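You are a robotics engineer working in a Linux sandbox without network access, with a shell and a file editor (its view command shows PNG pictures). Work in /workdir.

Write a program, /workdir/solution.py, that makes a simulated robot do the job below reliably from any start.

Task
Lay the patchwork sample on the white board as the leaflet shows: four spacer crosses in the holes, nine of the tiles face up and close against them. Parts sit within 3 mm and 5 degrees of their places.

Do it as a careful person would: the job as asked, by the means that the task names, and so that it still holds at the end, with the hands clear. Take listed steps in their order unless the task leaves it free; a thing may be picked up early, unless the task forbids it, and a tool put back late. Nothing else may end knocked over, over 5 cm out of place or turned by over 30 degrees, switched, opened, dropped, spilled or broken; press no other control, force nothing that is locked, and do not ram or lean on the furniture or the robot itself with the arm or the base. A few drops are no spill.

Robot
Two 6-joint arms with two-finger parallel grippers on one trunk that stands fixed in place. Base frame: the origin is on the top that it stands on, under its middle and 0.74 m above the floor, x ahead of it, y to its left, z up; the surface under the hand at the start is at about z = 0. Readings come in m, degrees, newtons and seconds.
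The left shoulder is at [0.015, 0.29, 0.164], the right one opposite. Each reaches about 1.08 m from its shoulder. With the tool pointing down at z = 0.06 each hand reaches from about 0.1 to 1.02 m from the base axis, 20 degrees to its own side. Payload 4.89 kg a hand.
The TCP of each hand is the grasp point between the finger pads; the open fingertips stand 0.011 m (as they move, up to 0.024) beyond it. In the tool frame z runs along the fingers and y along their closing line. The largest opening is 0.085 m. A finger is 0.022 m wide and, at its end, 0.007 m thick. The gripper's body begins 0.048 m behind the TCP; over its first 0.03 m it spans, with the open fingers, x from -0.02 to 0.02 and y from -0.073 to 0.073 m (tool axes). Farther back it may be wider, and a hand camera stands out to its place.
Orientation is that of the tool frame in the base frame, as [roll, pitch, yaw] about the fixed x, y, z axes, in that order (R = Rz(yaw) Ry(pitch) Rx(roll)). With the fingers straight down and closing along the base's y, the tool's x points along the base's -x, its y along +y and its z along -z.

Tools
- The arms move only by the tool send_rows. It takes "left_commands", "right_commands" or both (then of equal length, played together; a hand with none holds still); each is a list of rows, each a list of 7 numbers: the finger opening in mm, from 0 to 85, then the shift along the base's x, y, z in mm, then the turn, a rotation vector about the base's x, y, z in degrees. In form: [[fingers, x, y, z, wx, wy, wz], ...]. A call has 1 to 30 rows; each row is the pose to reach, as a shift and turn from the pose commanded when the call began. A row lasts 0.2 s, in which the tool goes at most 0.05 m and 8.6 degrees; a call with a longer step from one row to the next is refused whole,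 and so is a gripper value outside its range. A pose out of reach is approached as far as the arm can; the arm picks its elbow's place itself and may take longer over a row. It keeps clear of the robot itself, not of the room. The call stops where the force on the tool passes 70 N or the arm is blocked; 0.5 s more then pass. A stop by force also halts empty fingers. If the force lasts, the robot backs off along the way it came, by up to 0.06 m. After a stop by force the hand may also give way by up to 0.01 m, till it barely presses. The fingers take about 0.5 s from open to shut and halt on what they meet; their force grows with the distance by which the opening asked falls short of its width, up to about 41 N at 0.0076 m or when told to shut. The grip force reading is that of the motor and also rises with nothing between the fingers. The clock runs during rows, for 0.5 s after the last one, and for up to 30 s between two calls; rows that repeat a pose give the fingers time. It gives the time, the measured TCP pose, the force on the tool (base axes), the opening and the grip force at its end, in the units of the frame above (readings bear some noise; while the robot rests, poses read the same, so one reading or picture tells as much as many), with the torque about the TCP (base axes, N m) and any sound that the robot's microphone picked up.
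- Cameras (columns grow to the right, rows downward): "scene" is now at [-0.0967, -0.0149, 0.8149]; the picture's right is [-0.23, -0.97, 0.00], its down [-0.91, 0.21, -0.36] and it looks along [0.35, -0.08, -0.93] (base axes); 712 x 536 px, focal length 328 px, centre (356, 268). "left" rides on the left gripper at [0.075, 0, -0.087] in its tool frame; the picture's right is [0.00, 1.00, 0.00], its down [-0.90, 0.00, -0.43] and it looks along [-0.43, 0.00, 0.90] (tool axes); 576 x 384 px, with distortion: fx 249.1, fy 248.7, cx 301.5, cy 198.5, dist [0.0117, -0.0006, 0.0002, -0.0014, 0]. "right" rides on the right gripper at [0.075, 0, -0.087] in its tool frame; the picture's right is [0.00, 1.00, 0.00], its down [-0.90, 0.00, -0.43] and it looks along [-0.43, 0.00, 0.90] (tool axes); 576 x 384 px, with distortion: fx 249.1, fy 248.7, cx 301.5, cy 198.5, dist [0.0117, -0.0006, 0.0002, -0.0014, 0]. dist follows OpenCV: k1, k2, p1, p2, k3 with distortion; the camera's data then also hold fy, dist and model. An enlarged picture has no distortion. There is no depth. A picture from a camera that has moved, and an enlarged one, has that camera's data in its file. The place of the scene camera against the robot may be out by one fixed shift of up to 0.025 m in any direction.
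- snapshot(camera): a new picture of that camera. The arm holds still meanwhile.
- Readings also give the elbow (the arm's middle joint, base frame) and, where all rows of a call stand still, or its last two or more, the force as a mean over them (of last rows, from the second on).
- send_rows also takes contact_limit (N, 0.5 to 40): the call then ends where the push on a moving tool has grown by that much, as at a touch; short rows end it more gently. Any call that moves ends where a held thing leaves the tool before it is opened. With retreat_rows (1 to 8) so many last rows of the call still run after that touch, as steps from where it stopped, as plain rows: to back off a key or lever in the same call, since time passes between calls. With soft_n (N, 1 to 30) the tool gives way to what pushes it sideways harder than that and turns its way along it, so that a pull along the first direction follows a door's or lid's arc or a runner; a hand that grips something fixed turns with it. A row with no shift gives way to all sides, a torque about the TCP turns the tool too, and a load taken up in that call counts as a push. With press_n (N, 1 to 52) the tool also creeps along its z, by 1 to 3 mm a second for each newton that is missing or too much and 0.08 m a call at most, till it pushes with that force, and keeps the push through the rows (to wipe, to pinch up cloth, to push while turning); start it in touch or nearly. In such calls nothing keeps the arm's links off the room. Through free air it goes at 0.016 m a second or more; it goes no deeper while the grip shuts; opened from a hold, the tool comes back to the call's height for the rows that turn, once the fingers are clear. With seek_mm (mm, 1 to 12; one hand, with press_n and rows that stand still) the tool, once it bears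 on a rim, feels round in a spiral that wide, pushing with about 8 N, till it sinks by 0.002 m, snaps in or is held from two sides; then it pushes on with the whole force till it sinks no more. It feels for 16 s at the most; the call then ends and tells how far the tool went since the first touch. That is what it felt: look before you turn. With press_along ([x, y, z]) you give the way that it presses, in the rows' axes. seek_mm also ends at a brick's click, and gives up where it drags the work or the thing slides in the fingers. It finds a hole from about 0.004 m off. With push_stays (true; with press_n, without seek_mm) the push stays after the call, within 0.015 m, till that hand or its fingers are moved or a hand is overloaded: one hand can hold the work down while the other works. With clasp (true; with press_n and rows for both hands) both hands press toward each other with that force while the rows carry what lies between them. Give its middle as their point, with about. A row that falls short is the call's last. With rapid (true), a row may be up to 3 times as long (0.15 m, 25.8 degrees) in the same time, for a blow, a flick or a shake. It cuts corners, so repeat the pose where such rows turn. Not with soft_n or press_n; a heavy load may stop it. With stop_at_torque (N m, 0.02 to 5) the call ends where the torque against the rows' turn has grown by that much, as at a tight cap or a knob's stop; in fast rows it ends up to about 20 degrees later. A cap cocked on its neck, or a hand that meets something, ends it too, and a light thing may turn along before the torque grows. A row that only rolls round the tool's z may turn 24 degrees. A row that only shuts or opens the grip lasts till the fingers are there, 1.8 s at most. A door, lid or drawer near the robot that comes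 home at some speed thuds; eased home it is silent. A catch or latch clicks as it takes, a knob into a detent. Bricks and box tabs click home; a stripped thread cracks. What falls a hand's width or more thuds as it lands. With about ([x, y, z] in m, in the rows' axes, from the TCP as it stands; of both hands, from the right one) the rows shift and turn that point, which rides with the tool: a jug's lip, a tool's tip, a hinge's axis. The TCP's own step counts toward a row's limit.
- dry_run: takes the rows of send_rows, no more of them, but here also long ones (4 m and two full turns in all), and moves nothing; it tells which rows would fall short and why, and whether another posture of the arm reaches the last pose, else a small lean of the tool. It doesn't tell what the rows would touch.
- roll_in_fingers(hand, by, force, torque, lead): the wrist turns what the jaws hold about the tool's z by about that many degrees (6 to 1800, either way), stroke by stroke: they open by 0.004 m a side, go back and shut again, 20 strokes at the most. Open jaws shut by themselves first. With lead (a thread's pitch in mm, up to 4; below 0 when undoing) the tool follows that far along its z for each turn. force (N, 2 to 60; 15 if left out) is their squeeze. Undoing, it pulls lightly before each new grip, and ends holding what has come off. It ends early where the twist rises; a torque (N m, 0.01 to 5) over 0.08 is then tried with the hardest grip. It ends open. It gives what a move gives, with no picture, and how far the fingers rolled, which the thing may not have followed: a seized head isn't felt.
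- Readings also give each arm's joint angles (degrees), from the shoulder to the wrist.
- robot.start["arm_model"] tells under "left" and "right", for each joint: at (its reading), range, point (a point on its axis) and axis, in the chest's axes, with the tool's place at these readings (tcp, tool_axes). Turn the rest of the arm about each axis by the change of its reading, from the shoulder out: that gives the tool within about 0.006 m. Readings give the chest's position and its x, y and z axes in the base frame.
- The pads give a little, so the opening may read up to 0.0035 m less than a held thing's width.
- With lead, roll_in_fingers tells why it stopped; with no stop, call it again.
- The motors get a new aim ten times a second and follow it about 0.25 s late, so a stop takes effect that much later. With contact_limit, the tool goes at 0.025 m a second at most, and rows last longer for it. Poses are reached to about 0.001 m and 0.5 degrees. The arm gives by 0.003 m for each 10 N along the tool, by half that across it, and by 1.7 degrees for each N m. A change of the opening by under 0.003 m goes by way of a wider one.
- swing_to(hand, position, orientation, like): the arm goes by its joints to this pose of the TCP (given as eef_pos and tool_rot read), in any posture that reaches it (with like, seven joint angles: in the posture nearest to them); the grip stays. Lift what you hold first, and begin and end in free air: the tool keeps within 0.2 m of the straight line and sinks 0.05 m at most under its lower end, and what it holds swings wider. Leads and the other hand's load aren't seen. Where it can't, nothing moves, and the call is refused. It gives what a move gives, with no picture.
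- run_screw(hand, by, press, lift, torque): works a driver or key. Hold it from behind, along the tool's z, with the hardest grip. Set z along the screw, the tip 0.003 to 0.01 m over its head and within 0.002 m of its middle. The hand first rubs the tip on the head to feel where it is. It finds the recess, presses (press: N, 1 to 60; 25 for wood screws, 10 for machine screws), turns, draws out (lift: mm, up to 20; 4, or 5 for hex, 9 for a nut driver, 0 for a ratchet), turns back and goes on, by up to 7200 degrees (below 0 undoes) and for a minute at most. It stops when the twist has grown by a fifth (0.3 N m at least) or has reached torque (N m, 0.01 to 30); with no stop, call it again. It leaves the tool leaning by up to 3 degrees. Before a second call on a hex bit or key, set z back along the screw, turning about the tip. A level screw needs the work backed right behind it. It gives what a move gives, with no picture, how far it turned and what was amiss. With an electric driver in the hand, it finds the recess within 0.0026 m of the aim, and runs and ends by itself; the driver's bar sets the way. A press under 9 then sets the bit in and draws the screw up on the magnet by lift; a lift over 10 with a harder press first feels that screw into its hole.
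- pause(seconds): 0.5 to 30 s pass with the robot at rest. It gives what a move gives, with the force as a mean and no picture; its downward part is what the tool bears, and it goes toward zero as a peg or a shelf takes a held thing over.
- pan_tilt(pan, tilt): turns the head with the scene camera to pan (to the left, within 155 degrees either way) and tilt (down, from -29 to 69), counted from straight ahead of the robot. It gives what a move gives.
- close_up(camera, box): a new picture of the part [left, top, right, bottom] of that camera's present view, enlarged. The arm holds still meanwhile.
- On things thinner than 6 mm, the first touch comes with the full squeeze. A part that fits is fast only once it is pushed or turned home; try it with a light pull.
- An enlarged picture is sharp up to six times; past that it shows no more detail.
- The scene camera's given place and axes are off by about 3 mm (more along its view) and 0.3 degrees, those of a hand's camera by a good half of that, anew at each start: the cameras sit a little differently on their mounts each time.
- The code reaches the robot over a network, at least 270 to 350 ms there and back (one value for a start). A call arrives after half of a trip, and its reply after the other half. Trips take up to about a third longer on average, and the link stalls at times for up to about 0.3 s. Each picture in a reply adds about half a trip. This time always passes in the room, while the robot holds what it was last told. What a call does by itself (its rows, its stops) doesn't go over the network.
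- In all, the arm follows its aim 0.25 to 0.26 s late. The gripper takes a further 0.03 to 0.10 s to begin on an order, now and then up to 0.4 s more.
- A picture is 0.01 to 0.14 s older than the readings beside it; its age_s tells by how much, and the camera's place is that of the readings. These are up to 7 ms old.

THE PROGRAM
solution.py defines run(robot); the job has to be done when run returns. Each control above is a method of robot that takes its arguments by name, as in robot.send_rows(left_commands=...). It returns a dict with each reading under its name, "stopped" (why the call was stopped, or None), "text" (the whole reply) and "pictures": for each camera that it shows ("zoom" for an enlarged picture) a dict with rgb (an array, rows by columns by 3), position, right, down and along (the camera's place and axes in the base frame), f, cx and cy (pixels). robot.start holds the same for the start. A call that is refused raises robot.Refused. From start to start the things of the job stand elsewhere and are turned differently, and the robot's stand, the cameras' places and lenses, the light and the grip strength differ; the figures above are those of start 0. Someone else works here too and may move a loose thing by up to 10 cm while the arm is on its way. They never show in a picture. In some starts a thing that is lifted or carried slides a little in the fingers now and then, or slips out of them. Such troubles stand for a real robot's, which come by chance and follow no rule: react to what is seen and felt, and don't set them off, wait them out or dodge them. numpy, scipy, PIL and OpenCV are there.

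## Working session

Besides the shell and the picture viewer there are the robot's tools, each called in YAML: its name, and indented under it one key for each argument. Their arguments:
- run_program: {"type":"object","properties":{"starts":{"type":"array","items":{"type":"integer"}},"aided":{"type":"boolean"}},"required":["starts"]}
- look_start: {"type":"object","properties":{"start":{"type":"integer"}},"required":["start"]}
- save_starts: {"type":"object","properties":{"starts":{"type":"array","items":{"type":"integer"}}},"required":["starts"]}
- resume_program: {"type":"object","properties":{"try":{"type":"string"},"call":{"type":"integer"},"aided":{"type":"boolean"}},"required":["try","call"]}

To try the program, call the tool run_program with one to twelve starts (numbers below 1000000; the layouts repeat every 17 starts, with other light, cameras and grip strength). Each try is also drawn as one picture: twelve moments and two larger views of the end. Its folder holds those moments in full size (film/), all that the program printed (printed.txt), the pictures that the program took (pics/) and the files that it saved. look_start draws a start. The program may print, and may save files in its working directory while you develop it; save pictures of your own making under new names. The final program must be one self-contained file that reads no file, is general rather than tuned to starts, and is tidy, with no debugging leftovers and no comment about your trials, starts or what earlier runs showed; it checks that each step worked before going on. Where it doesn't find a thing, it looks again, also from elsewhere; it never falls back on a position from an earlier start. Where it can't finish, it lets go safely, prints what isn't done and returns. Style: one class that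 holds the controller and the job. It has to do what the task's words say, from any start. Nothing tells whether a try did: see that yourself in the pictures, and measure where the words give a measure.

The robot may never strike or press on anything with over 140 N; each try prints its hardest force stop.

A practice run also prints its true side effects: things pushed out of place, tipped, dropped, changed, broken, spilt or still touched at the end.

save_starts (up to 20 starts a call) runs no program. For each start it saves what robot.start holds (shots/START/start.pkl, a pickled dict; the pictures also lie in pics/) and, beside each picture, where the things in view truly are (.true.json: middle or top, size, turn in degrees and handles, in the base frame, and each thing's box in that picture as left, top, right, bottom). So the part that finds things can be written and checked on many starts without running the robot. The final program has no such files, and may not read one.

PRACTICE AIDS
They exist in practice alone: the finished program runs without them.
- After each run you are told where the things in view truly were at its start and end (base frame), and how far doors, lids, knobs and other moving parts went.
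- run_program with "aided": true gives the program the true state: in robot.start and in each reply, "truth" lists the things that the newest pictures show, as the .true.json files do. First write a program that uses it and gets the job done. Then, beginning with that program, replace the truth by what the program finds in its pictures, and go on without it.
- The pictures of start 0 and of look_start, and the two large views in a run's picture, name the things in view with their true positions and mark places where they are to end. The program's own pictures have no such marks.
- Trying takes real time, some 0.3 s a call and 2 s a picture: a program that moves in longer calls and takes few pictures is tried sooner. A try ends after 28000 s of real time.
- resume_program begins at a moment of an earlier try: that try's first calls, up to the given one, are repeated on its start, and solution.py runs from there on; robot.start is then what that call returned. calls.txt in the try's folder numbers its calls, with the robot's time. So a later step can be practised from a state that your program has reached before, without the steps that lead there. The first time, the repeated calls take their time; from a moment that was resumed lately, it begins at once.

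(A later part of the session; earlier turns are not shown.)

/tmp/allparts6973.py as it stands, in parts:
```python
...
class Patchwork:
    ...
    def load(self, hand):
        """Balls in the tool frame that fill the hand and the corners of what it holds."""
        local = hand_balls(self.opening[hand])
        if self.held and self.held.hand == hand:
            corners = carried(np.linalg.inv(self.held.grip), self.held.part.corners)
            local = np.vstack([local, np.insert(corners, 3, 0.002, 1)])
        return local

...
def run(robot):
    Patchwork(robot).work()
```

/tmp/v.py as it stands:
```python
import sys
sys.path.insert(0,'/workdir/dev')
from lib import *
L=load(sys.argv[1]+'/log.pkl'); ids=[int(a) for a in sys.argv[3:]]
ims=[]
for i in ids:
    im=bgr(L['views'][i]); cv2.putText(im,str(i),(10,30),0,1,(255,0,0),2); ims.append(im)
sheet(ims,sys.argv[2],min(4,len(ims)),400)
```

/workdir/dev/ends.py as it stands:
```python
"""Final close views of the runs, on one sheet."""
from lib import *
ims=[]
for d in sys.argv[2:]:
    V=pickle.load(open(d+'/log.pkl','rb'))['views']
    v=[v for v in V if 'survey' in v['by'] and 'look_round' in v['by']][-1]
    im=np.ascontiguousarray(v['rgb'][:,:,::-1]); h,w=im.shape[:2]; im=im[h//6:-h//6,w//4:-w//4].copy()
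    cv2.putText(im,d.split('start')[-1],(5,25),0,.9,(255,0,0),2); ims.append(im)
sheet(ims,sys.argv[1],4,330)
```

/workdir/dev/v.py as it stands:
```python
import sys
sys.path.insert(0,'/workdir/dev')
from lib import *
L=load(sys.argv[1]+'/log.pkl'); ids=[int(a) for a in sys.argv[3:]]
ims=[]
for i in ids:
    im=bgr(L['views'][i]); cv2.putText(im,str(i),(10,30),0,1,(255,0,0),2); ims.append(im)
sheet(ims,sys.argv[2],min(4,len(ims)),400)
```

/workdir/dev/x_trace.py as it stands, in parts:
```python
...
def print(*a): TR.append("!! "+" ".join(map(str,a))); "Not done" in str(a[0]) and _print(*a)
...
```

run_program:
  starts: [68,70,71,73,76,77,79,80,81,82,83,84]

```text
start 68: the program ran to its end; ended at 1194 s after 585 calls; force stops 0; side effects: none; picture: runs/018_start68/film.png
truly, at the start (base frame, m): spacer cross middle [0.417, -0.238, 0.018], turned -27.0 degrees; spacer cross middle [0.45, -0.354, 0.027], turned -86.0 degrees; spacer cross middle [0.452, -0.399, 0.027], turned -86.0 degrees; spacer cross middle [0.35, -0.385, 0.018], turned 10.0 degrees; daisy tile middle [0.306, 0.268, 0.005], turned -77.0 degrees; trellis tile middle [0.281, -0.304, 0.005], turned 172.0 degrees; star tile middle [0.129, 0.28, 0.005], turned 76.0 degrees; diamond tile middle [0.42, 0.073, 0.005], turned -85.0 degrees; chequered tile middle [0.115, -0.076, 0.005], turned -140.0 degrees; petal tile middle [0.192, -0.268, 0.005], turned 136.0 degrees; square pattern tile middle [0.272, -0.417, 0.005], turned -18.0 degrees; lattice tile middle [0.429, 0.202, 0.005], turned 65.0 degrees; leaflet middle [0.6, 0.088, 0.133], turned -94.0 degrees; pattern card middle [0.62, -0.301, 0.111], turned -69.0 degrees; spacer stand middle [0.451, -0.376,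 0.009], turned -86.0 degrees; striped tile middle [0.34, 0.08, 0.005], turned -90.0 degrees
truly, at the end (base frame, m): spacer cross middle [0.348, -0.128, 0.027], turned 0.0 degrees; spacer cross middle [0.348, -0.072, 0.027], turned 0.0 degrees; spacer cross middle [0.292, -0.072, 0.027], turned 0.0 degrees; spacer cross middle [0.292, -0.128, 0.027], turned 90.0 degrees; daisy tile middle [0.32, -0.1, 0.023], turned 180.0 degrees; trellis tile middle [0.376, -0.1, 0.023], turned -90.0 degrees; star tile middle [0.263, -0.1, 0.023], turned 0.0 degrees; wheel tile middle [0.32, -0.043, 0.023], turned -90.0 degrees; diamond tile middle [0.319, -0.157, 0.023], turned -91.0 degrees; chequered tile middle [0.376, -0.045, 0.023], turned 90.0 degrees; petal tile middle [0.376, -0.156, 0.023], turned 180.0 degrees; square pattern tile middle [0.265, -0.045, 0.023], turned 0.0 degrees; lattice tile middle [0.264, -0.156, 0.023], turned 0.0 degrees

start 70: the program ran to its end; ended at 2813 s after 683 calls; force stops 0; side effects: none; picture: runs/018_start70/film.png
truly, at the start (base frame, m): spacer cross middle [0.429, -0.045, 0.018], turned 2.0 degrees; spacer cross middle [0.207, -0.127, 0.018], turned -81.0 degrees; spacer cross middle [0.297, -0.23, 0.018], turned -43.0 degrees; spacer cross middle [0.419, -0.304, 0.027], turned -81.0 degrees; daisy tile middle [0.318, 0.327, 0.005], turned -90.0 degrees; trellis tile middle [0.275, -0.154, 0.005], turned -84.0 degrees; star tile middle [0.355, 0.435, 0.005], turned 154.0 degrees; wheel tile middle [0.136, -0.197, 0.005], turned 82.0 degrees; diamond tile middle [0.372, 0.209, 0.005], turned -110.0 degrees; chequered tile middle [0.018, 0.118, 0.005], turned 113.0 degrees; petal tile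 middle [0.1, 0.017, 0.005], turned -22.0 degrees; square pattern tile middle [0.227, -0.236, 0.005], turned -134.0 degrees; lattice tile middle [0.396, 0.308, 0.005], turned 140.0 degrees; pattern card middle [0.572, -0.225, 0.111], turned -103.0 degrees; leaflet middle [0.586, 0.233, 0.133], turned -97.0 degrees; spacer stand middle [0.408, -0.237, 0.009], turned -81.0 degrees
truly, at the end (base frame, m): spacer cross middle [0.298, 0.078, 0.027], turned 1.0 degrees; spacer cross middle [0.298, 0.022, 0.027], turned -90.0 degrees; spacer cross middle [0.242, 0.022, 0.027], turned 0.0 degrees; spacer cross middle [0.242, 0.078, 0.027], turned 0.0 degrees; daisy tile middle [0.27, 0.05, 0.023], turned -91.0 degrees; trellis tile middle [0.326, 0.049, 0.023], turned -90.0 degrees; star tile middle [0.268, 0.193, 0.026], turned 5.0 degrees; wheel tile middle [0.27, 0.106, 0.023], turned 90.0 degrees; diamond tile middle [0.269, -0.006, 0.023], turned 0.0 degrees; chequered tile middle [0.018, 0.118, 0.005], turned 113.0 degrees; petal tile middle [0.1, 0.017, 0.005], turned -22.0 degrees; square pattern tile middle [0.227, -0.236, 0.005], turned -134.0 degrees; lattice tile middle [0.396, 0.308, 0.005], turned 140.0 degrees; striped tile middle [0.29, 0.23, 0.005], turned -90.0 degrees; cube pattern tile middle [0.2, 0.32, 0.005], turned -90.0 degrees; leaflet middle [0.586, 0.233, 0.133], turned -97.0 degrees
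Not done: the near tile, the far left tile, the far right tile, the near left tile, the near right tile

start 71: the program ran to its end; ended at 1744 s after 773 calls; force stops 0; side effects: none; picture: runs/018_start71/film.png
truly, at the start (base frame, m): spacer cross middle [0.487, -0.234, 0.018], turned -92.0 degrees; spacer cross middle [0.352, -0.222, 0.009], turned -126.0 degrees; spacer cross middle [0.353, -0.27, 0.009], turned -80.0 degrees; spacer cross middle [0.42, -0.328, 0.027], turned -90.0 degrees; daisy tile middle [0.369, 0.257, 0.005], turned -87.0 degrees; trellis tile middle [0.301, -0.202, 0.005], turned -74.0 degrees; star tile middle [0.274, 0.415, 0.005], turned -102.0 degrees; wheel tile middle [0.088, -0.15, 0.005], turned -69.0 degrees; diamond tile middle [0.415, 0.162, 0.005], turned 19.0 degrees; chequered tile middle [0.256, 0.184, 0.005], turned 78.0 degrees; petal tile middle [0.193, -0.16, 0.005], turned 65.0 degrees; square pattern tile middle [0.27, -0.319, 0.005], turned -104.0 degrees; lattice tile middle [0.396, 0.356, 0.005], turned -60.0 degrees; leaflet middle [0.608, 0.146, 0.133], turned -93.0 degrees; pattern card middle [0.614, -0.283, 0.111], turned -81.0 degrees; spacer stand middle [0.42, -0.26, 0.009], turned -90.0 degrees
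truly, at the end (base frame, m): spacer cross middle [0.348, -0.028, 0.027], turned -179.0 degrees; spacer cross middle [0.292, 0.028, 0.027], turned 90.0 degrees; spacer cross middle [0.348, 0.028, 0.027], turned -90.0 degrees; spacer cross middle [0.292, -0.028, 0.027], turned 0.0 degrees; daisy tile middle [0.32, 0.0, 0.023], turned -90.0 degrees; trellis tile middle [0.376, 0.0, 0.023], turned -89.0 degrees; star tile middle [0.263, 0.0, 0.023], turned -90.0 degrees; wheel tile middle [0.32, 0.056, 0.023], turned 90.0 degrees; diamond tile middle [0.32, -0.057, 0.023], turned 0.0 degrees; chequered tile middle [0.376, 0.055, 0.023], turned 90.0 degrees; petal tile middle [0.376, -0.056, 0.023], turned 90.0 degrees; square pattern tile middle [0.263, 0.056, 0.023], turned 0.0 degrees; lattice tile middle [0.264, -0.055, 0.023], turned 90.0 degrees

start 73: the program ran to its end; ended at 1275 s after 590 calls; force stops 0; side effects: none; picture: runs/018_start73/film.png
truly, at the start (base frame, m): spacer cross middle [0.307, -0.213, 0.018], turned -120.0 degrees; spacer cross middle [0.387, -0.19, 0.018], turned 179.0 degrees; spacer cross middle [0.449, -0.406, 0.018], turned -128.0 degrees; spacer cross middle [0.351, -0.463, 0.018], turned -138.0 degrees; daisy tile middle [0.292, 0.238, 0.005], turned -63.0 degrees; trellis tile middle [0.215, -0.221, 0.005], turned -92.0 degrees; star tile middle [0.185, 0.303, 0.005], turned 100.0 degrees; diamond tile middle [0.364, 0.138, 0.005], turned 99.0 degrees; chequered tile middle [0.097, 0.055, 0.005], turned -69.0 degrees; petal tile middle [-0.001, -0.156, 0.005], turned 91.0 degrees; square pattern tile middle [0.25, -0.361, 0.005], turned -108.0 degrees; lattice tile middle [0.404, 0.242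, 0.005], turned -97.0 degrees; leaflet middle [0.574, 0.114, 0.133], turned -95.0 degrees; pattern card middle [0.601, -0.25, 0.111], turned -100.0 degrees; striped tile middle [0.29, 0.13, 0.005], turned -90.0 degrees; spacer stand middle [0.37, -0.31, 0.009], turned -90.0 degrees
truly, at the end (base frame, m): spacer cross middle [0.298, -0.022, 0.027], turned -91.0 degrees; spacer cross middle [0.242, -0.078, 0.027], turned 90.0 degrees; spacer cross middle [0.242, -0.022, 0.027], turned -90.0 degrees; spacer cross middle [0.298, -0.078, 0.027], turned -92.0 degrees; daisy tile middle [0.27, -0.05, 0.023], turned 180.0 degrees; trellis tile middle [0.326, -0.05, 0.023], turned 0.0 degrees; star tile middle [0.213, -0.05, 0.023], turned 0.0 degrees; wheel tile middle [0.27, 0.007, 0.023], turned -179.0 degrees; diamond tile middle [0.27, -0.107, 0.023], turned 0.0 degrees; chequered tile middle [0.327, 0.005, 0.023], turned 90.0 degrees; petal tile middle [0.326, -0.106, 0.023], turned 90.0 degrees; square pattern tile middle [0.215, 0.005, 0.023], turned -90.0 degrees; lattice tile middle [0.214, -0.106, 0.023], turned -90.0 degrees

start 76: the program ran to its end; ended at 3010 s after 811 calls; force stops 0; side effects: none; picture: runs/018_start76/film.png
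truly, at the start (base frame, m): spacer cross middle [0.369, -0.249, 0.018], turned 82.0 degrees; spacer cross middle [0.342, -0.346, 0.018], turned 7.0 degrees; spacer cross middle [0.481, -0.403, 0.009], turned 80.0 degrees; spacer cross middle [0.453, -0.467, 0.018], turned -176.0 degrees; daisy tile middle [0.369, 0.248, 0.005], turned -165.0 degrees; trellis tile middle [0.319, -0.289, 0.005], turned -93.0 degrees; star tile middle [0.254, 0.363, 0.005], turned -72.0 degrees; diamond tile middle [0.484, 0.005, 0.005], turned -75.0 degrees; chequered tile middle [0.222, 0.076, 0.005], turned -44.0 degrees; petal tile middle [0.127, -0.204, 0.005], turned 109.0 degrees; square pattern tile middle [0.337, -0.476, 0.005], turned -73.0 degrees; lattice tile middle [0.485, 0.155, 0.005], turned -35.0 degrees; leaflet middle [0.646, 0.055, 0.133], turned -88.0 degrees; pattern card middle [0.582, -0.368, 0.111], turned -89.0 degrees; spacer stand middle [0.438, -0.342, 0.009], turned -100.0 degrees; striped tile middle [0.34, 0.08, 0.005], turned -90.0 degrees
truly, at the end (base frame, m): spacer cross middle [0.348, -0.128, 0.027], turned 90.0 degrees; spacer cross middle [0.292, -0.128, 0.027], turned 90.0 degrees; spacer cross middle [0.348, -0.072, 0.027], turned -90.0 degrees; spacer cross middle [0.292, -0.072, 0.027], turned -90.0 degrees; daisy tile middle [0.32, -0.1, 0.023], turned -180.0 degrees; trellis tile middle [0.376, -0.1, 0.023], turned -90.0 degrees; star tile middle [0.254, 0.363, 0.005], turned -72.0 degrees; wheel tile middle [0.32, -0.044, 0.023], turned 180.0 degrees; diamond tile middle [0.379, -0.099, 0.033], turned -141.0 degrees; chequered tile middle [0.222, 0.076, 0.005], turned -44.0 degrees; petal tile middle [0.127, -0.204, 0.005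], turned 109.0 degrees; lattice tile middle [0.485, 0.155, 0.005], turned -35.0 degrees; cube pattern tile middle [0.25, 0.17, 0.005], turned -90.0 degrees; striped tile middle [0.34, 0.08, 0.005], turned -90.0 degrees; leaflet middle [0.646, 0.055, 0.133], turned -88.0 degrees
Not done: the far tile, the right tile, the near tile, the far left tile, the far right tile, the near left tile, the near right tile

start 77: the program ran to its end; ended at 1395 s after 471 calls; force stops 0; side effects: none; picture: runs/018_start77/film.png
truly, at the start (base frame, m): spacer cross middle [0.399, -0.118, 0.011], turned -89.0 degrees; spacer cross middle [0.422, -0.185, 0.018], turned -171.0 degrees; spacer cross middle [0.359, -0.251, 0.018], turned 172.0 degrees; spacer cross middle [0.481, -0.191, 0.027], turned -90.0 degrees; daisy tile middle [0.428, 0.299, 0.005], turned -94.0 degrees; trellis tile middle [0.309, -0.127, 0.005], turned 58.0 degrees; star tile middle [0.201, 0.4, 0.005], turned -108.0 degrees; wheel tile middle [0.2, -0.251, 0.005], turned 169.0 degrees; diamond tile middle [0.422, 0.215, 0.005], turned -77.0 degrees; chequered tile middle [0.229, 0.241, 0.005], turned 55.0 degrees; petal tile middle [0.157, -0.037, 0.005], turned 143.0 degrees; square pattern tile middle [0.279, -0.255, 0.005], turned -99.0 degrees; lattice tile middle [0.349, 0.416, 0.005], turned 93.0 degrees; striped tile middle [0.34, 0.23, 0.005], turned -90.0 degrees; cube pattern tile middle [0.25, 0.32, 0.005], turned -90.0 degrees; leaflet middle [0.644, 0.166, 0.133], turned -94.0 degrees
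truly, at the end (base frame, m): spacer cross middle [0.292, 0.022, 0.027], turned -180.0 degrees; spacer cross middle [0.292, 0.078, 0.027], turned 180.0 degrees; spacer cross middle [0.34, -0.081, 0.009], turned 118.0 degrees; spacer cross middle [0.348, 0.078, 0.027], turned -90.0 degrees; daisy tile middle [0.428, 0.299, 0.005], turned -94.0 degrees; trellis tile middle [0.309, -0.127, 0.005], turned 58.0 degrees; star tile middle [0.201, 0.4, 0.005], turned -108.0 degrees; wheel tile middle [0.2, -0.251, 0.005], turned 169.0 degrees; diamond tile middle [0.422, 0.215, 0.005], turned -77.0 degrees; chequered tile middle [0.229, 0.241, 0.005], turned 55.0 degrees; petal tile middle [0.157, -0.037, 0.005], turned 143.0 degrees; square pattern tile middle [0.279, -0.255, 0.005], turned -99.0 degrees; lattice tile middle [0.349, 0.416, 0.005], turned 93.0 degrees; spacer stand middle [0.481, -0.123, 0.009], turned -90.0 degrees; pattern card middle [0.614, -0.216, 0.111], turned -85.0 degrees; striped tile middle [0.34, 0.23, 0.005], turned -90.0 degrees
Not done: the far right cross, the middle tile, the far tile, the left tile, the right tile, the near tile, the far left tile, the far right tile, the near left tile, the near right tile

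start 79: the program ran to its end; ended at 1597 s after 706 calls; force stops 0; side effects: none; picture: runs/018_start79/film.png
truly, at the start (base frame, m): spacer cross middle [0.422, -0.108, 0.018], turned 139.0 degrees; spacer cross middle [0.428, -0.191, 0.018], turned -96.0 degrees; spacer cross middle [0.444, -0.337, 0.018], turned 97.0 degrees; spacer cross middle [0.453, -0.388, 0.018], turned -83.0 degrees; daisy tile middle [0.299, 0.271, 0.005], turned 141.0 degrees; trellis tile middle [0.284, -0.217, 0.005], turned 80.0 degrees; star tile middle [0.071, 0.259, 0.005], turned 145.0 degrees; wheel tile middle [0.194, -0.386, 0.005], turned 39.0 degrees; diamond tile middle [0.395, 0.119, 0.005], turned -97.0 degrees; chequered tile middle [0.105, 0.07, 0.005], turned 21.0 degrees; petal tile middle [0.102, -0.182, 0.005], turned 22.0 degrees; square pattern tile middle [0.176, -0.264, 0.005], turned 170.0 degrees; lattice tile middle [0.389, 0.244, 0.005], turned 161.0 degrees; leaflet middle [0.58, 0.075, 0.133], turned -94.0 degrees; pattern card middle [0.592, -0.292, 0.111], turned -94.0 degrees; striped tile middle [0.29, 0.13, 0.005], turned -90.0 degrees
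truly, at the end (base frame, m): spacer cross middle [0.242, -0.022, 0.027], turned -180.0 degrees; spacer cross middle [0.298, -0.022, 0.027], turned 90.0 degrees; spacer cross middle [0.298, -0.078, 0.027], turned 180.0 degrees; spacer cross middle [0.242, -0.078, 0.027], turned 0.0 degrees; daisy tile middle [0.27, -0.05, 0.023], turned 180.0 degrees; trellis tile middle [0.326, -0.05, 0.023], turned 180.0 degrees; star tile middle [0.213, -0.05, 0.023], turned 90.0 degrees; wheel tile middle [0.27, 0.008, 0.023], turned 91.0 degrees; diamond tile middle [0.27, -0.107, 0.023], turned -180.0 degrees; chequered tile middle [0.326, 0.005, 0.023], turned 90.0 degrees; petal tile middle [0.326, -0.106, 0.023], turned 90.0 degrees; square pattern tile middle [0.215, 0.006, 0.023], turned 180.0 degrees; lattice tile middle [0.214, -0.105, 0.023], turned 90.0 degrees

start 80: the program ran to its end; ended at 1301 s after 609 calls; force stops 0; side effects: none; picture: runs/018_start80/film.png
truly, at the start (base frame, m): spacer cross middle [0.376, -0.198, 0.011], turned 105.0 degrees; spacer cross middle [0.27, -0.156, 0.018], turned -37.0 degrees; spacer cross middle [0.302, -0.372, 0.018], turned 9.0 degrees; spacer cross middle [0.41, -0.445, 0.018], turned 55.0 degrees; daisy tile middle [0.361, 0.3, 0.005], turned -74.0 degrees; trellis tile middle [0.328, -0.198, 0.005], turned -86.0 degrees; wheel tile middle [0.075, -0.251, 0.005], turned -71.0 degrees; diamond tile middle [0.427, 0.184, 0.005], turned 149.0 degrees; chequered tile middle [0.211, 0.188, 0.005], turned 29.0 degrees; petal tile middle [0.143, -0.066, 0.005], turned -103.0 degrees; square pattern tile middle [0.298, -0.285, 0.005], turned -94.0 degrees; lattice tile middle [0.452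, 0.294, 0.005], turned -129.0 degrees; pattern card middle [0.644, -0.258, 0.111], turned -90.0 degrees; spacer stand middle [0.463, -0.269, 0.009], turned -77.0 degrees; leaflet middle [0.631, 0.122, 0.133], turned -98.0 degrees; striped tile middle [0.34, 0.18, 0.005], turned -90.0 degrees
truly, at the end (base frame, m): spacer cross middle [0.292, -0.028, 0.027], turned -89.0 degrees; spacer cross middle [0.292, 0.028, 0.027], turned 0.0 degrees; spacer cross middle [0.348, -0.028, 0.027], turned 90.0 degrees; daisy tile middle [0.32, 0.0, 0.023], turned -90.0 degrees; trellis tile middle [0.377, 0.0, 0.023], turned -90.0 degrees; star tile middle [0.263, -0.001, 0.023], turned 0.0 degrees; wheel tile middle [0.319, 0.058, 0.023], turned -89.0 degrees; diamond tile middle [0.32, -0.056, 0.023], turned 91.0 degrees; chequered tile middle [0.375, 0.056, 0.023], turned 90.0 degrees; petal tile middle [0.375, -0.055, 0.023], turned -180.0 degrees; square pattern tile middle [0.265, 0.055, 0.023], turned 0.0 degrees; lattice tile middle [0.265, -0.056, 0.023], turned -180.0 degrees

start 81: the program ran to its end; ended at 1141 s after 548 calls; force stops 0; side effects: none; picture: runs/018_start81/film.png
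truly, at the start (base frame, m): spacer cross middle [0.479, -0.105, 0.018], turned 41.0 degrees; spacer cross middle [0.462, -0.223, 0.027], turned -93.0 degrees; spacer cross middle [0.384, -0.263, 0.018], turned 167.0 degrees; spacer cross middle [0.306, -0.325, 0.018], turned -166.0 degrees; daisy tile middle [0.33, 0.271, 0.005], turned -70.0 degrees; trellis tile middle [0.316, -0.187, 0.005], turned 114.0 degrees; star tile middle [0.237, 0.367, 0.005], turned -91.0 degrees; wheel tile middle [0.178, -0.309, 0.005], turned -39.0 degrees; diamond tile middle [0.483, 0.148, 0.005], turned -92.0 degrees; chequered tile middle [0.172, 0.099, 0.005], turned -21.0 degrees; petal tile middle [0.194, -0.153, 0.005], turned -55.0 degrees; square pattern tile middle [0.297, -0.417, 0.005], turned 161.0 degrees; lattice tile middle [0.47, 0.27, 0.005], turned 92.0 degrees; pattern card middle [0.598, -0.262, 0.111], turned -96.0 degrees; leaflet middle [0.63, 0.143, 0.133], turned -92.0 degrees; spacer stand middle [0.461, -0.246, 0.009], turned -93.0 degrees
truly, at the end (base frame, m): spacer cross middle [0.348, 0.028, 0.027], turned 90.0 degrees; spacer cross middle [0.292, 0.028, 0.027], turned -90.0 degrees; spacer cross middle [0.348, -0.028, 0.027], turned -180.0 degrees; spacer cross middle [0.292, -0.028, 0.027], turned -90.0 degrees; daisy tile middle [0.32, 0.0, 0.023], turned -90.0 degrees; trellis tile middle [0.377, 0.0, 0.023], turned 90.0 degrees; star tile middle [0.263, 0.0, 0.023], turned 180.0 degrees; wheel tile middle [0.319, 0.057, 0.023], turned 0.0 degrees; diamond tile middle [0.32, -0.056, 0.023], turned -180.0 degrees; chequered tile middle [0.376, 0.057, 0.023], turned -90.0 degrees; petal tile middle [0.377, -0.055, 0.023], turned 0.0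 degrees; square pattern tile middle [0.264, 0.057, 0.023], turned 180.0 degrees; lattice tile middle [0.263, -0.056, 0.023], turned -90.0 degrees

start 82: the program ran to its end; ended at 1444 s after 679 calls; force stops 0; side effects: none; picture: runs/018_start82/film.png
truly, at the start (base frame, m): spacer cross middle [0.464, -0.057, 0.027], turned -110.0 degrees; spacer cross middle [0.259, -0.15, 0.018], turned -155.0 degrees; spacer cross middle [0.321, -0.118, 0.018], turned -107.0 degrees; spacer cross middle [0.3, -0.216, 0.018], turned -140.0 degrees; daisy tile middle [0.201, 0.344, 0.005], turned -99.0 degrees; trellis tile middle [0.274, -0.026, 0.005], turned -44.0 degrees; star tile middle [0.329, 0.422, 0.005], turned -3.0 degrees; wheel tile middle [0.108, -0.167, 0.005], turned 82.0 degrees; diamond tile middle [0.433, 0.24, 0.005], turned 89.0 degrees; chequered tile middle [0.016, 0.251, 0.005], turned 32.0 degrees; petal tile middle [0.025, 0.106, 0.005], turned -105.0 degrees; square pattern tile middle [0.16, -0.035, 0.005], turned -46.0 degrees; lattice tile middle [0.441, 0.453, 0.005], turned 66.0 degrees; pattern card middle [0.612, -0.047, 0.111], turned -88.0 degrees; spacer stand middle [0.442, -0.121, 0.009], turned -110.0 degrees; leaflet middle [0.602, 0.309, 0.133], turned -92.0 degrees
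truly, at the end (base frame, m): spacer cross middle [0.298, 0.122, 0.027], turned -89.0 degrees; spacer cross middle [0.242, 0.178, 0.027], turned 89.0 degrees; daisy tile middle [0.27, 0.151, 0.023], turned 180.0 degrees; trellis tile middle [0.326, 0.15, 0.023], turned -90.0 degrees; star tile middle [0.213, 0.15, 0.023], turned 0.0 degrees; wheel tile middle [0.27, 0.206, 0.023], turned 90.0 degrees; diamond tile middle [0.27, 0.093, 0.023], turned 0.0 degrees; chequered tile middle [0.326, 0.206, 0.023], turned 90.0 degrees; petal tile middle [0.327, 0.095, 0.023], turned 0.0 degrees; square pattern tile middle [0.215, 0.207, 0.023], turned 0.0 degrees; lattice tile middle [0.214, 0.094, 0.023], turned 0.0 degrees

start 83: the program ran to its end; ended at 1366 s after 635 calls; force stops 0; side effects: none; picture: runs/018_start83/film.png
truly, at the start (base frame, m): spacer cross middle [0.442, -0.208, 0.018], turned -104.0 degrees; spacer cross middle [0.449, -0.321, 0.009], turned 70.0 degrees; spacer cross middle [0.318, -0.374, 0.018], turned 124.0 degrees; daisy tile middle [0.274, 0.175, 0.005], turned -88.0 degrees; trellis tile middle [0.274, -0.281, 0.005], turned -150.0 degrees; star tile middle [0.091, 0.23, 0.005], turned 159.0 degrees; wheel tile middle [0.046, -0.287, 0.005], turned -71.0 degrees; diamond tile middle [0.375, 0.091, 0.005], turned 100.0 degrees; chequered tile middle [0.125, 0.109, 0.005], turned 73.0 degrees; petal tile middle [0.174, -0.268, 0.005], turned 34.0 degrees; square pattern tile middle [0.214, -0.385, 0.005], turned 141.0 degrees; lattice tile middle [0.373, 0.192, 0.005], turned -49.0 degrees; leaflet middle [0.552, 0.09, 0.133], turned -88.0 degrees; pattern card middle [0.578, -0.325, 0.111], turned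 -97.0 degrees; spacer stand middle [0.37, -0.36, 0.009], turned -90.0 degrees; striped tile middle [0.29, 0.08, 0.005], turned -90.0 degrees
truly, at the end (base frame, m): spacer cross middle [0.242, -0.072, 0.027], turned -88.0 degrees; spacer cross middle [0.242, -0.128, 0.027], turned 0.0 degrees; spacer cross middle [0.298, -0.128, 0.027], turned -179.0 degrees; spacer cross middle [0.298, -0.072, 0.027], turned -90.0 degrees; daisy tile middle [0.27, -0.1, 0.023], turned -89.0 degrees; trellis tile middle [0.327, -0.101, 0.023], turned 178.0 degrees; star tile middle [0.213, -0.1, 0.023], turned 90.0 degrees; wheel tile middle [0.27, -0.043, 0.023], turned -2.0 degrees; diamond tile middle [0.27, -0.157, 0.023], turned 0.0 degrees; chequered tile middle [0.326, -0.044, 0.023], turned 90.0 degrees; petal tile middle [0.326, -0.155, 0.023], turned 1.0 degrees; square pattern tile middle [0.214, -0.043, 0.023], turned -90.0 degrees; lattice tile middle [0.213, -0.156, 0.023], turned -90.0 degrees

start 84: the program ran to its end; ended at 1236 s after 576 calls; force stops 0; side effects: none; picture: runs/018_start84/film.png
truly, at the start (base frame, m): spacer cross middle [0.469, -0.089, 0.018], turned -87.0 degrees; spacer cross middle [0.41, -0.247, 0.027], turned -92.0 degrees; spacer cross middle [0.408, -0.292, 0.027], turned -92.0 degrees; spacer cross middle [0.444, -0.409, 0.011], turned 15.0 degrees; daisy tile middle [0.324, 0.26, 0.005], turned -91.0 degrees; trellis tile middle [0.392, -0.136, 0.005], turned -90.0 degrees; star tile middle [0.136, 0.271, 0.005], turned -54.0 degrees; wheel tile middle [0.231, -0.304, 0.005], turned 62.0 degrees; diamond tile middle [0.465, 0.193, 0.005], turned -45.0 degrees; chequered tile middle [0.11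, 0.094, 0.005], turned -164.0 degrees; petal tile middle [0.21, -0.196, 0.005], turned 9.0 degrees; square pattern tile middle [0.321, -0.241, 0.005], turned -72.0 degrees; lattice tile middle [0.407, 0.29, 0.005], turned -55.0 degrees; pattern card middle [0.627, -0.201, 0.111], turned -76.0 degrees; leaflet middle [0.659, 0.16, 0.133], turned -88.0 degrees; striped tile middle [0.34, 0.18, 0.005], turned -90.0 degrees
truly, at the end (base frame, m): spacer cross middle [0.348, 0.028, 0.027], turned -89.0 degrees; spacer cross middle [0.348, -0.028, 0.027], turned -89.0 degrees; spacer cross middle [0.292, -0.028, 0.027], turned 90.0 degrees; daisy tile middle [0.32, 0.0, 0.023], turned -90.0 degrees; trellis tile middle [0.376, 0.0, 0.023], turned 180.0 degrees; star tile middle [0.264, 0.0, 0.023], turned -180.0 degrees; wheel tile middle [0.319, 0.055, 0.023], turned 0.0 degrees; diamond tile middle [0.32, -0.057, 0.023], turned -90.0 degrees; chequered tile middle [0.375, 0.056, 0.023], turned -90.0 degrees; petal tile middle [0.376, -0.056, 0.023], turned 0.0 degrees; square pattern tile middle [0.264, 0.055, 0.023], turned -90.0 degrees; lattice tile middle [0.263, -0.056, 0.023], turned -90.0 degrees
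```

```bash
cd /workdir; for d in runs/018_start*; do echo "== $d inj $(grep -c INJECTED $d/trace.txt) troubles $(grep -c Trouble $d/trace.txt)"; done; for s in 70 76 77; do echo "=== $s"; grep '!!' runs/018_start$s/trace.txt | cut -c1-130 | uniq -c; done
```

```text
== runs/018_start68 inj 2 troubles 2
== runs/018_start70 inj 4 troubles 13
== runs/018_start71 inj 8 troubles 11
== runs/018_start73 inj 1 troubles 2
== runs/018_start76 inj 3 troubles 13
== runs/018_start77 inj 5 troubles 14
== runs/018_start79 inj 7 troubles 7
== runs/018_start80 inj 4 troubles 4
== runs/018_start81 inj 1 troubles 1
== runs/018_start82 inj 1 troubles 5
== runs/018_start83 inj 6 troubles 6
== runs/018_start84 inj 6 troubles 6
=== 70
      1 !! INJECTED drop of cross at [-28.4, 27.4, 10.5]
      1 !! Trouble with the far left cross: the right hand was stopped on its way down: dropped.
      1 !! INJECTED drop of middle tile at [-0.4, -0.4, 47.3]
      1 !! Trouble with the middle tile: the left hand was stopped on its way down: dropped.
      1 !! INJECTED drop of left tile at [-0.1, 56.1, 51.6]
      1 !! Trouble with the left tile: the right hand was stopped on its way down: dropped.
      1 !! Trouble with the right tile: the left arm did not get through: stopped in row 8 (left hand): the held thing left the tool; the 
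      1 !! Trouble with the near tile: the fingers are 40 mm apart and do not hold the near tile.
      1 !! INJECTED drop of near tile at [-5.7, 90.7, 54.3]
      1 !! Trouble with the near tile: the left arm did not get through: dropped.
      7 !! Trouble with the near tile: the near tile is not seen.
      1 !! Not done: the near tile, the far left tile, the far right tile, the near left tile, the near right tile
=== 76
      1 !! INJECTED drop of cross at [-87.6, -63.2, 57.8]
      1 !! Trouble with the far left cross: the right hand was stopped on its way down: dropped.
      1 !! INJECTED drop of cross at [-51.1, -24.3, 47.1]
      1 !! Trouble with the far left cross: the right arm did not get through: dropped.
      1 !! Trouble with the middle tile: the fingers are 40 mm apart and do not hold the middle tile.
      1 !! INJECTED drop of right tile at [59.3, 2.3, 53.9]
      1 !! Trouble with the right tile: the left arm did not get through: dropped.
      9 !! Trouble with the far tile: the far tile is not seen.
      1 !! Not done: the far tile, the right tile, the near tile, the far left tile, the far right tile, the near left tile, the near righ
=== 77
      1 !! INJECTED drop of cross at [-29.1, -27.6, 39.7]
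      1 !! Trouble with the far left cross: the right hand was stopped on its way down: dropped.
      1 !! INJECTED drop of cross at [59.5, -146.6, 42.5]
      1 !! Trouble with the far left cross: the left arm did not get through: dropped.
      1 !! INJECTED drop of cross at [31.2, -126.8, 44.6]
      1 !! Trouble with the far left cross: the right arm did not get through: dropped.
      1 !! INJECTED drop of cross at [-29.3, 27.1, 43.9]
      1 !! Trouble with the far left cross: the right hand was stopped on its way down: dropped.
      1 !! INJECTED drop of cross at [27.6, 28.1, 11.7]
      1 !! Trouble with the far left cross: the left hand was stopped on its way down: dropped.
      2 !! Trouble with the far right cross: there is no room for the fingers at the cross.
      1 !! Trouble with the far right cross: the right arm did not get through: it fell short.
      2 !! Trouble with the far right cross: the right hand was stopped on its way down: stopped in row 14 (right hand): the force on the 
      1 !! Trouble with the far right cross: the left hand was stopped on its way down: stopped in row 13 (left hand): the force on the to
      3 !! Trouble with the far right cross: there is no room for the fingers at the cross.
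      1 !! Not done: the far right cross, the middle tile, the far tile, the left tile, the right tile, the near tile, the far left tile, 
```

```bash
cd /workdir/dev; cat > last.py <<'EOF'
"""Numbers and callers of the last views of a run."""
import pickle,sys
V=pickle.load(open(sys.argv[1]+'/log.pkl','rb'))['views']
a=int(sys.argv[2]); b=int(sys.argv[3])
print(len(V),' '.join(f"{i}:{v['camera'][0]}{v['t']:.0f}{'/'+[n for n in v['by'] if n in('survey','search','see','see_held')][-1] if set(v['by'])&{'survey','search','see','see_held'} else ''}" for i,v in enumerate(V) if a<=v['t']<=b))
EOF
python3 ends.py /tmp/a.png ../runs/018_start70 ../runs/018_start76 ../runs/018_start77 ../runs/018_start82
```

```text
(no output)
```

View /tmp/a.png

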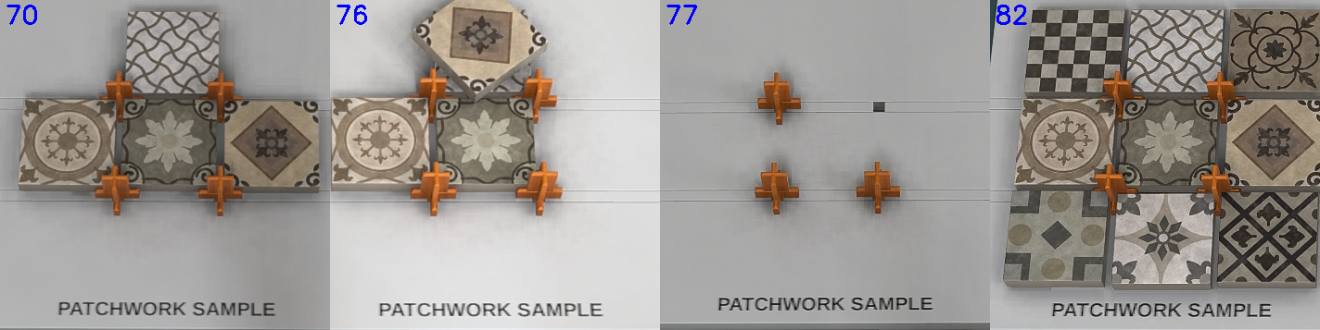

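```bash
cd /workdir; awk '$1>560 || /!!/' runs/018_start77/trace.txt | sed -n '/no room/,$p' | cut -c1-200 | grep -v survey | head -50; grep -B14 -m1 'no room' runs/018_start77/trace.txt | cut -c1-200
```

```text
!! Trouble with the far right cross: there is no room for the fingers at the cross.
 743.7 #301 plan cross at [352.9, -70.6, 12.4] left park 55 lean 30.0 w 12 open 24 free -3.4 cost 39.0 goal [-88.9, 69.1, 12.4] cpu 9.9
 743.7 #301 plan cross at [352.9, -70.6, 12.4] left park 55 lean 30.0 w 12 open 24 free -3.4 cost 39.0 goal [-88.9, 69.1, 12.4] cpu 11.0
 782.9 #304 see v88 cross [352.7, -70.7, 12.4] tilt 78.7 change [-0.2, -0.1, -0.0] [0.0, -0.0, -0.1]
 782.9 #304 plan cross at [352.7, -70.7, 12.4] left park 55 lean 30.0 w 12 open 24 free -3.4 cost 36.7 goal [-55.1, 74.9, 12.4] cpu 8.6
 797.0 #307 see v89 cross [352.7, -70.7, 12.4] tilt 78.7 change [-0.0, -0.0, 0.0] [0.0, 0.0, -0.0]
 797.0 #307 plan cross at [352.7, -70.7, 12.4] left park 55 lean 30.0 w 12 open 24 free -3.3 cost 36.7 goal [-55.1, 74.9, 12.4] cpu 10.1
 813.5 #310 see v90 cross [353.0, -70.4, 12.4] tilt 78.7 change [0.4, 0.3, 0.0] [0.0, 0.0, -0.0]
 813.5 #310 plan cross at [353.0, -70.4, 12.4] left park 55 lean 30.0 w 12 open 24 free -3.6 cost 36.9 goal [-55.1, 74.8, 12.4] cpu 7.4
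 825.7 #313 see v91 cross [353.1, -70.7, 12.4] tilt 78.7 change [0.0, -0.3, 0.0] [-0.0, 0.0, -0.0]
!! Trouble with the far right cross: there is no room for the fingers at the cross.
 834.5 #322 plan cross at [352.9, -70.6, 12.4] right park 55 lean 0.0 w 35 open 41 free -0.5 cost 39.1 goal [-82.9, -58.8, 12.4] cpu 4.7
 834.5 #322 plan cross at [352.9, -70.6, 12.4] right park 55 lean 0.0 w 35 open 41 free -0.5 cost 39.1 goal [-82.9, -58.8, 12.4] cpu 4.6
 866.3 #326 see v99 cross [353.0, -70.7, 12.4] tilt 78.7 change [0.1, -0.0, -0.0] [0.0, -0.0, -0.2]
 866.3 #326 plan cross at [353.0, -70.7, 12.4] right park 55 lean 0.0 w 35 open 41 free -0.5 cost 38.3 goal [-66.0, -55.9, 12.4] cpu 7.7
 881.5 #330 see v100 cross [352.8, -70.6, 12.4] tilt 78.7 change [-0.2, 0.1, -0.0] [-0.0, -0.0, 0.0]
 881.5 #330 plan cross at [352.8, -70.6, 12.4] right park 55 lean 42.0 w 12 open 32 free -3.1 cost 38.3 goal [-74.8, -55.1, 12.4] cpu 5.2
 895.6 #332 send NOT REACHED right {} None off [-1.1, -0.4, -1.8] [-1.5, -0.3, 1.4] force [0.1, 0.3, 1.0]
 897.1 #333 send NOT REACHED right {} None off [-1.1, -0.4, -1.8] [-1.5, -0.3, 1.4] force [0.0, 0.8, 0.6]
!! Trouble with the far right cross: the right arm did not get through: it fell short.
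 906.6 #343 plan cross at [352.9, -70.6, 12.4] right park 55 lean 0.0 w 35 open 41 free -0.5 cost 39.1 goal [-83.0, -58.8, 12.4] cpu 6.6
 906.6 #343 plan cross at [352.9, -70.6, 12.4] right park 55 lean 0.0 w 35 open 41 free -0.5 cost 39.1 goal [-83.0, -58.8, 12.4] cpu 6.3
 943.8 #347 see v108 cross [353.1, -70.4, 12.4] tilt 78.7 change [0.2, 0.1, -0.0] [0.0, 0.0, -0.3]
 943.8 #347 plan cross at [353.1, -70.4, 12.4] right park 55 lean 0.0 w 35 open 41 free -0.5 cost 38.3 goal [-66.0, -55.9, 12.4] cpu 5.5
 956.4 #351 see v109 cross [352.9, -70.5, 12.4] tilt 78.7 change [-0.2, -0.1, 0.0] [0.0, -0.0, 0.0]
 956.4 #351 plan cross at [352.9, -70.5, 12.4] right park 55 lean 0.0 w 35 open 41 free -0.5 cost 38.3 goal [-66.0, -55.9, 12.4] cpu 6.0
 967.2 #354 see v110 cross [352.9, -70.5, 12.4] tilt 78.7 change [0.0, 0.0, 0.0] [0.0, 0.0, -0.1]
 973.9 #356 send NOT REACHED right {'contact_limit': 5} stopped in row 14 (right hand): the force on the tool changed by as much as was asked; the commanded pose now lies on the row's line, as far alo
!! Trouble with the far right cross: the right hand was stopped on its way down: stopped in row 14 (right hand): the force on the tool changed by as much as was asked; the commanded pose now lies on t
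 980.9 #365 plan cross at [352.9, -70.6, 12.4] right park 55 lean 0.0 w 35 open 41 free -0.5 cost 40.1 goal [-69.1, -88.9, 12.4] cpu 6.4
 980.9 #365 plan cross at [352.9, -70.6, 12.4] right park 55 lean 0.0 w 35 open 41 free -0.5 cost 40.1 goal [-69.1, -88.9, 12.4] cpu 6.6
1012.2 #369 see v118 cross [353.1, -70.6, 12.4] tilt 78.7 change [0.2, 0.1, -0.0] [-0.0, 0.0, -0.1]
1012.2 #369 plan cross at [353.1, -70.6, 12.4] right park 55 lean 0.0 w 35 open 47 free -1.1 cost 37.9 goal [-66.0, -55.9, 12.4] cpu 5.0
1023.7 #373 see v119 cross [353.1, -70.6, 12.4] tilt 78.7 change [0.0, -0.1, 0.0] [0.0, -0.0, -0.1]
1023.7 #373 plan cross at [353.1, -70.6, 12.4] right park 55 lean 0.0 w 35 open 47 free -1.1 cost 37.9 goal [-66.0, -55.9, 12.4] cpu 5.1
1035.1 #377 see v120 cross [353.1, -70.6, 12.4] tilt 78.7 change [0.0, 0.0, 0.0] [0.0, -0.0, -0.1]
1041.8 #379 send NOT REACHED right {'contact_limit': 5} stopped in row 14 (right hand): the force on the tool changed by as much as was asked; the commanded pose now lies on the row's line, as far alo
!! Trouble with the far right cross: the right hand was stopped on its way down: stopped in row 14 (right hand): the force on the tool changed by as much as was asked; the commanded pose now lies on t
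1048.7 #388 plan cross at [352.9, -70.6, 12.4] left park 55 lean 0.0 w 35 open 41 free -0.5 cost 39.6 goal [-66.0, 88.1, 12.4] cpu 6.0
1048.7 #388 plan cross at [352.9, -70.6, 12.4] left park 55 lean 0.0 w 35 open 41 free -0.5 cost 39.6 goal [-66.0, 88.1, 12.4] cpu 6.3
1083.0 #392 see v128 cross [352.9, -70.5, 12.4] tilt 78.7 change [-0.0, 0.1, -0.0] [0.0, -0.0, -0.1]
1083.0 #392 plan cross at [352.9, -70.5, 12.4] left park 55 lean 0.0 w 35 open 41 free -0.5 cost 38.4 goal [-66.0, 88.1, 12.4] cpu 8.0
1098.5 #396 see v129 cross [352.9, -70.5, 12.4] tilt 78.7 change [0.0, -0.0, 0.0] [-0.0, 0.0, -0.1]
1098.5 #396 plan cross at [352.9, -70.5, 12.4] left park 55 lean 0.0 w 35 open 41 free -0.5 cost 38.4 goal [-66.0, 88.1, 12.4] cpu 8.4
1114.6 #400 see v130 cross [352.9, -70.5, 12.4] tilt 78.7 change [-0.0, 0.0, 0.0] [0.0, -0.0, 0.1]
1121.7 #402 send NOT REACHED left {'contact_limit': 5} stopped in row 13 (left hand): the force on the tool changed by as much as was asked; the commanded pose now lies on the row's line, as far along
!! Trouble with the far right cross: the left hand was stopped on its way down: stopped in row 13 (left hand): the force on the tool changed by as much as was asked; the commanded pose now lies on the
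1129.2 #411 plan cross at [352.9, -70.6, 12.4] right park 55 lean 0.0 w 19 open 39 free -6.3 cost 39.9 goal [-66.0, -55.9, 12.4] cpu 7.7
1129.2 #411 plan cross at [352.9, -70.6, 12.4] right park 55 lean 0.0 w 19 open 39 free -6.3 cost 39.9 goal [-66.0, -55.9, 12.4] cpu 8.3
1169.2 #415 see v138 cross [353.2, -70.5, 12.4] tilt 78.7 change [0.3, 0.1, -0.0] [0.0, -0.0, -0.2]
 641.4 #261 settle [0.1, 0.1, -0.3] [0.2, -0.2, 0.1]
 651.2 #266 held v69 [0.1, -0.0, 0.1] [-0.0, -0.0, 0.2] gap 0.0116 F [0.14, 0.13, -0.11]
!! INJECTED drop of cross at [27.6, 28.1, 11.7]
!! Trouble with the far left cross: the left hand was stopped on its way down: dropped.
 667.6 #279 survey tiles 9 crosses [([292.2, 21.7, 26.5], (0.0)), ([291.5, 77.7, 26.5], (0.0)), ([339.7, -81.6, 9.0], (78.7)), ([348.7, 78.3, 26.5], (0.0))] misfits [] cpu 12.6
 667.6 #279 plan cross at [352.9, -70.6, 12.4] left park 55 lean 42.0 w 12 open 32 free -4.0 cost 38.4 goal [-88.9, 69.1, 12.4] cpu 6.3
 667.6 #279 plan cross at [352.9, -70.6, 12.4] left park 55 lean 42.0 w 12 open 32 free -4.0 cost 38.4 goal [-88.9, 69.1, 12.4] cpu 5.3
 703.2 #283 see v77 cross [353.1, -70.8, 12.4] tilt 78.7 change [0.2, -0.2, -0.0] [0.0, 0.0, -0.3]
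 703.2 #283 plan cross at [353.1, -70.8, 12.4] left park 55 lean 54.0 w 12 open 24 free -3.0 cost 38.8 goal [28.0, -28.0, -9.0] cpu 3.1
 711.7 #286 see v78 cross [353.0, -70.5, 12.4] tilt 78.7 change [-0.1, 0.3, 0.0] [-0.0, -0.0, 0.2]
 711.7 #286 plan cross at [353.0, -70.5, 12.4] left park 55 lean 42.0 w 12 open 32 free -4.1 cost 36.8 goal [-66.0, 88.1, 12.4] cpu 6.3
 723.8 #289 see v79 cross [353.2, -70.6, 12.4] tilt 78.7 change [0.2, -0.1, 0.0] [0.0, -0.0, -0.2]
 723.8 #289 plan cross at [353.2, -70.6, 12.4] left park 55 lean 54.0 w 12 open 24 free -3.1 cost 38.9 goal [28.0, -28.0, -9.0] cpu 4.6
 734.8 #292 see v80 cross [353.0, -70.6, 12.4] tilt 78.7 change [-0.3, 0.0, 0.0] [-0.0, -0.0, 0.2]
!! Trouble with the far right cross: there is no room for the fingers at the cross.
```

```bash
cd /workdir; grep -A3 'INJECTED drop of near' runs/018_start70/trace.txt | cut -c1-150; python3 dev/last.py runs/018_start70 800 1180;  python3 dev/last.py runs/018_start77 700 1400
```

```text
!! INJECTED drop of near tile at [-5.7, 90.7, 54.3]
!! Trouble with the near tile: the left arm did not get through: dropped.
 787.0 #334 survey tiles 7 crosses [([242.0, 22.1, 26.5], (0.0)), ([298.1, 22.1, 26.5], (0.0)), ([242.5, 78.6, 26.5], (0.0)), ([298.1, 78.2, 26.5], (0
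!! Trouble with the near tile: the near tile is not seen.
216 90:l820/search 91:l850/search 92:l866/search 93:l885/search 94:l915/search 95:l932/search 96:r957/search 97:r988/search 98:r1004/search 99:r1020/search 100:r1044/search 101:r1057/search 102:s1071/survey 103:s1071/survey 104:s1071/survey 105:s1071/survey 106:s1071/survey 107:s1071/survey 108:s1071/survey 109:l1099/search 110:l1128/search 111:l1149/search 112:l1171/search
164 77:l703/see 78:l712/see 79:l724/see 80:l735/see 81:s744/survey 82:s744/survey 83:s744/survey 84:s744/survey 85:s744/survey 86:s744/survey 87:s744/survey 88:l783/see 89:l797/see 90:l814/see 91:l826/see 92:s834/survey 93:s834/survey 94:s834/survey 95:s834/survey 96:s834/survey 97:s834/survey 98:s834/survey 99:r866/see 100:r882/see 101:s907/survey 102:s907/survey 103:s907/survey 104:s907/survey 105:s907/survey 106:s907/survey 107:s907/survey 108:r944/see 109:r956/see 110:r967/see 111:s981/survey 112:s981/survey 113:s981/survey 114:s981/survey 115:s981/survey 116:s981/survey 117:s981/survey 118:r1012/see 119:r1024/see 120:r1035/see 121:s1049/survey 122:s1049/survey 123:s1049/survey 124:s1049/survey 125:s1049/survey 126:s1049/survey 127:s1049/survey 128:l1083/see 129:l1098/see 130:l1115/see 131:s1129/survey 132:s1129/survey 133:s1129/survey 134:s1129/survey 135:s1129/survey 136:s1129/survey 137:s1129/survey 138:r1169/see 139:r1182/see 140:r1196/see 141:r1212/see 142:s1221/survey 143:s1221/survey 144:s1221/survey 145:s1221/survey 146:s1221/survey 147:s1221/survey 148:s1221/survey 149:l1262/see 150:l1276/see 151:l1289/see 152:l1302/see 153:s1311/survey 154:s1311/survey 155:s1311/survey 156:s1311/survey 157:s1311/survey 158:s1311/survey 159:s1311/survey 160:l1350/see 161:l1361/see 162:l1375/see 163:l1390/see
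```

```bash
cd /workdir/dev; python3 v.py ../runs/018_start77 /tmp/a.png 92 99 109 88; python3 v.py ../runs/018_start70 /tmp/b.png 102 103 105 90 91 92 93 94
```

```text
(no output)
```

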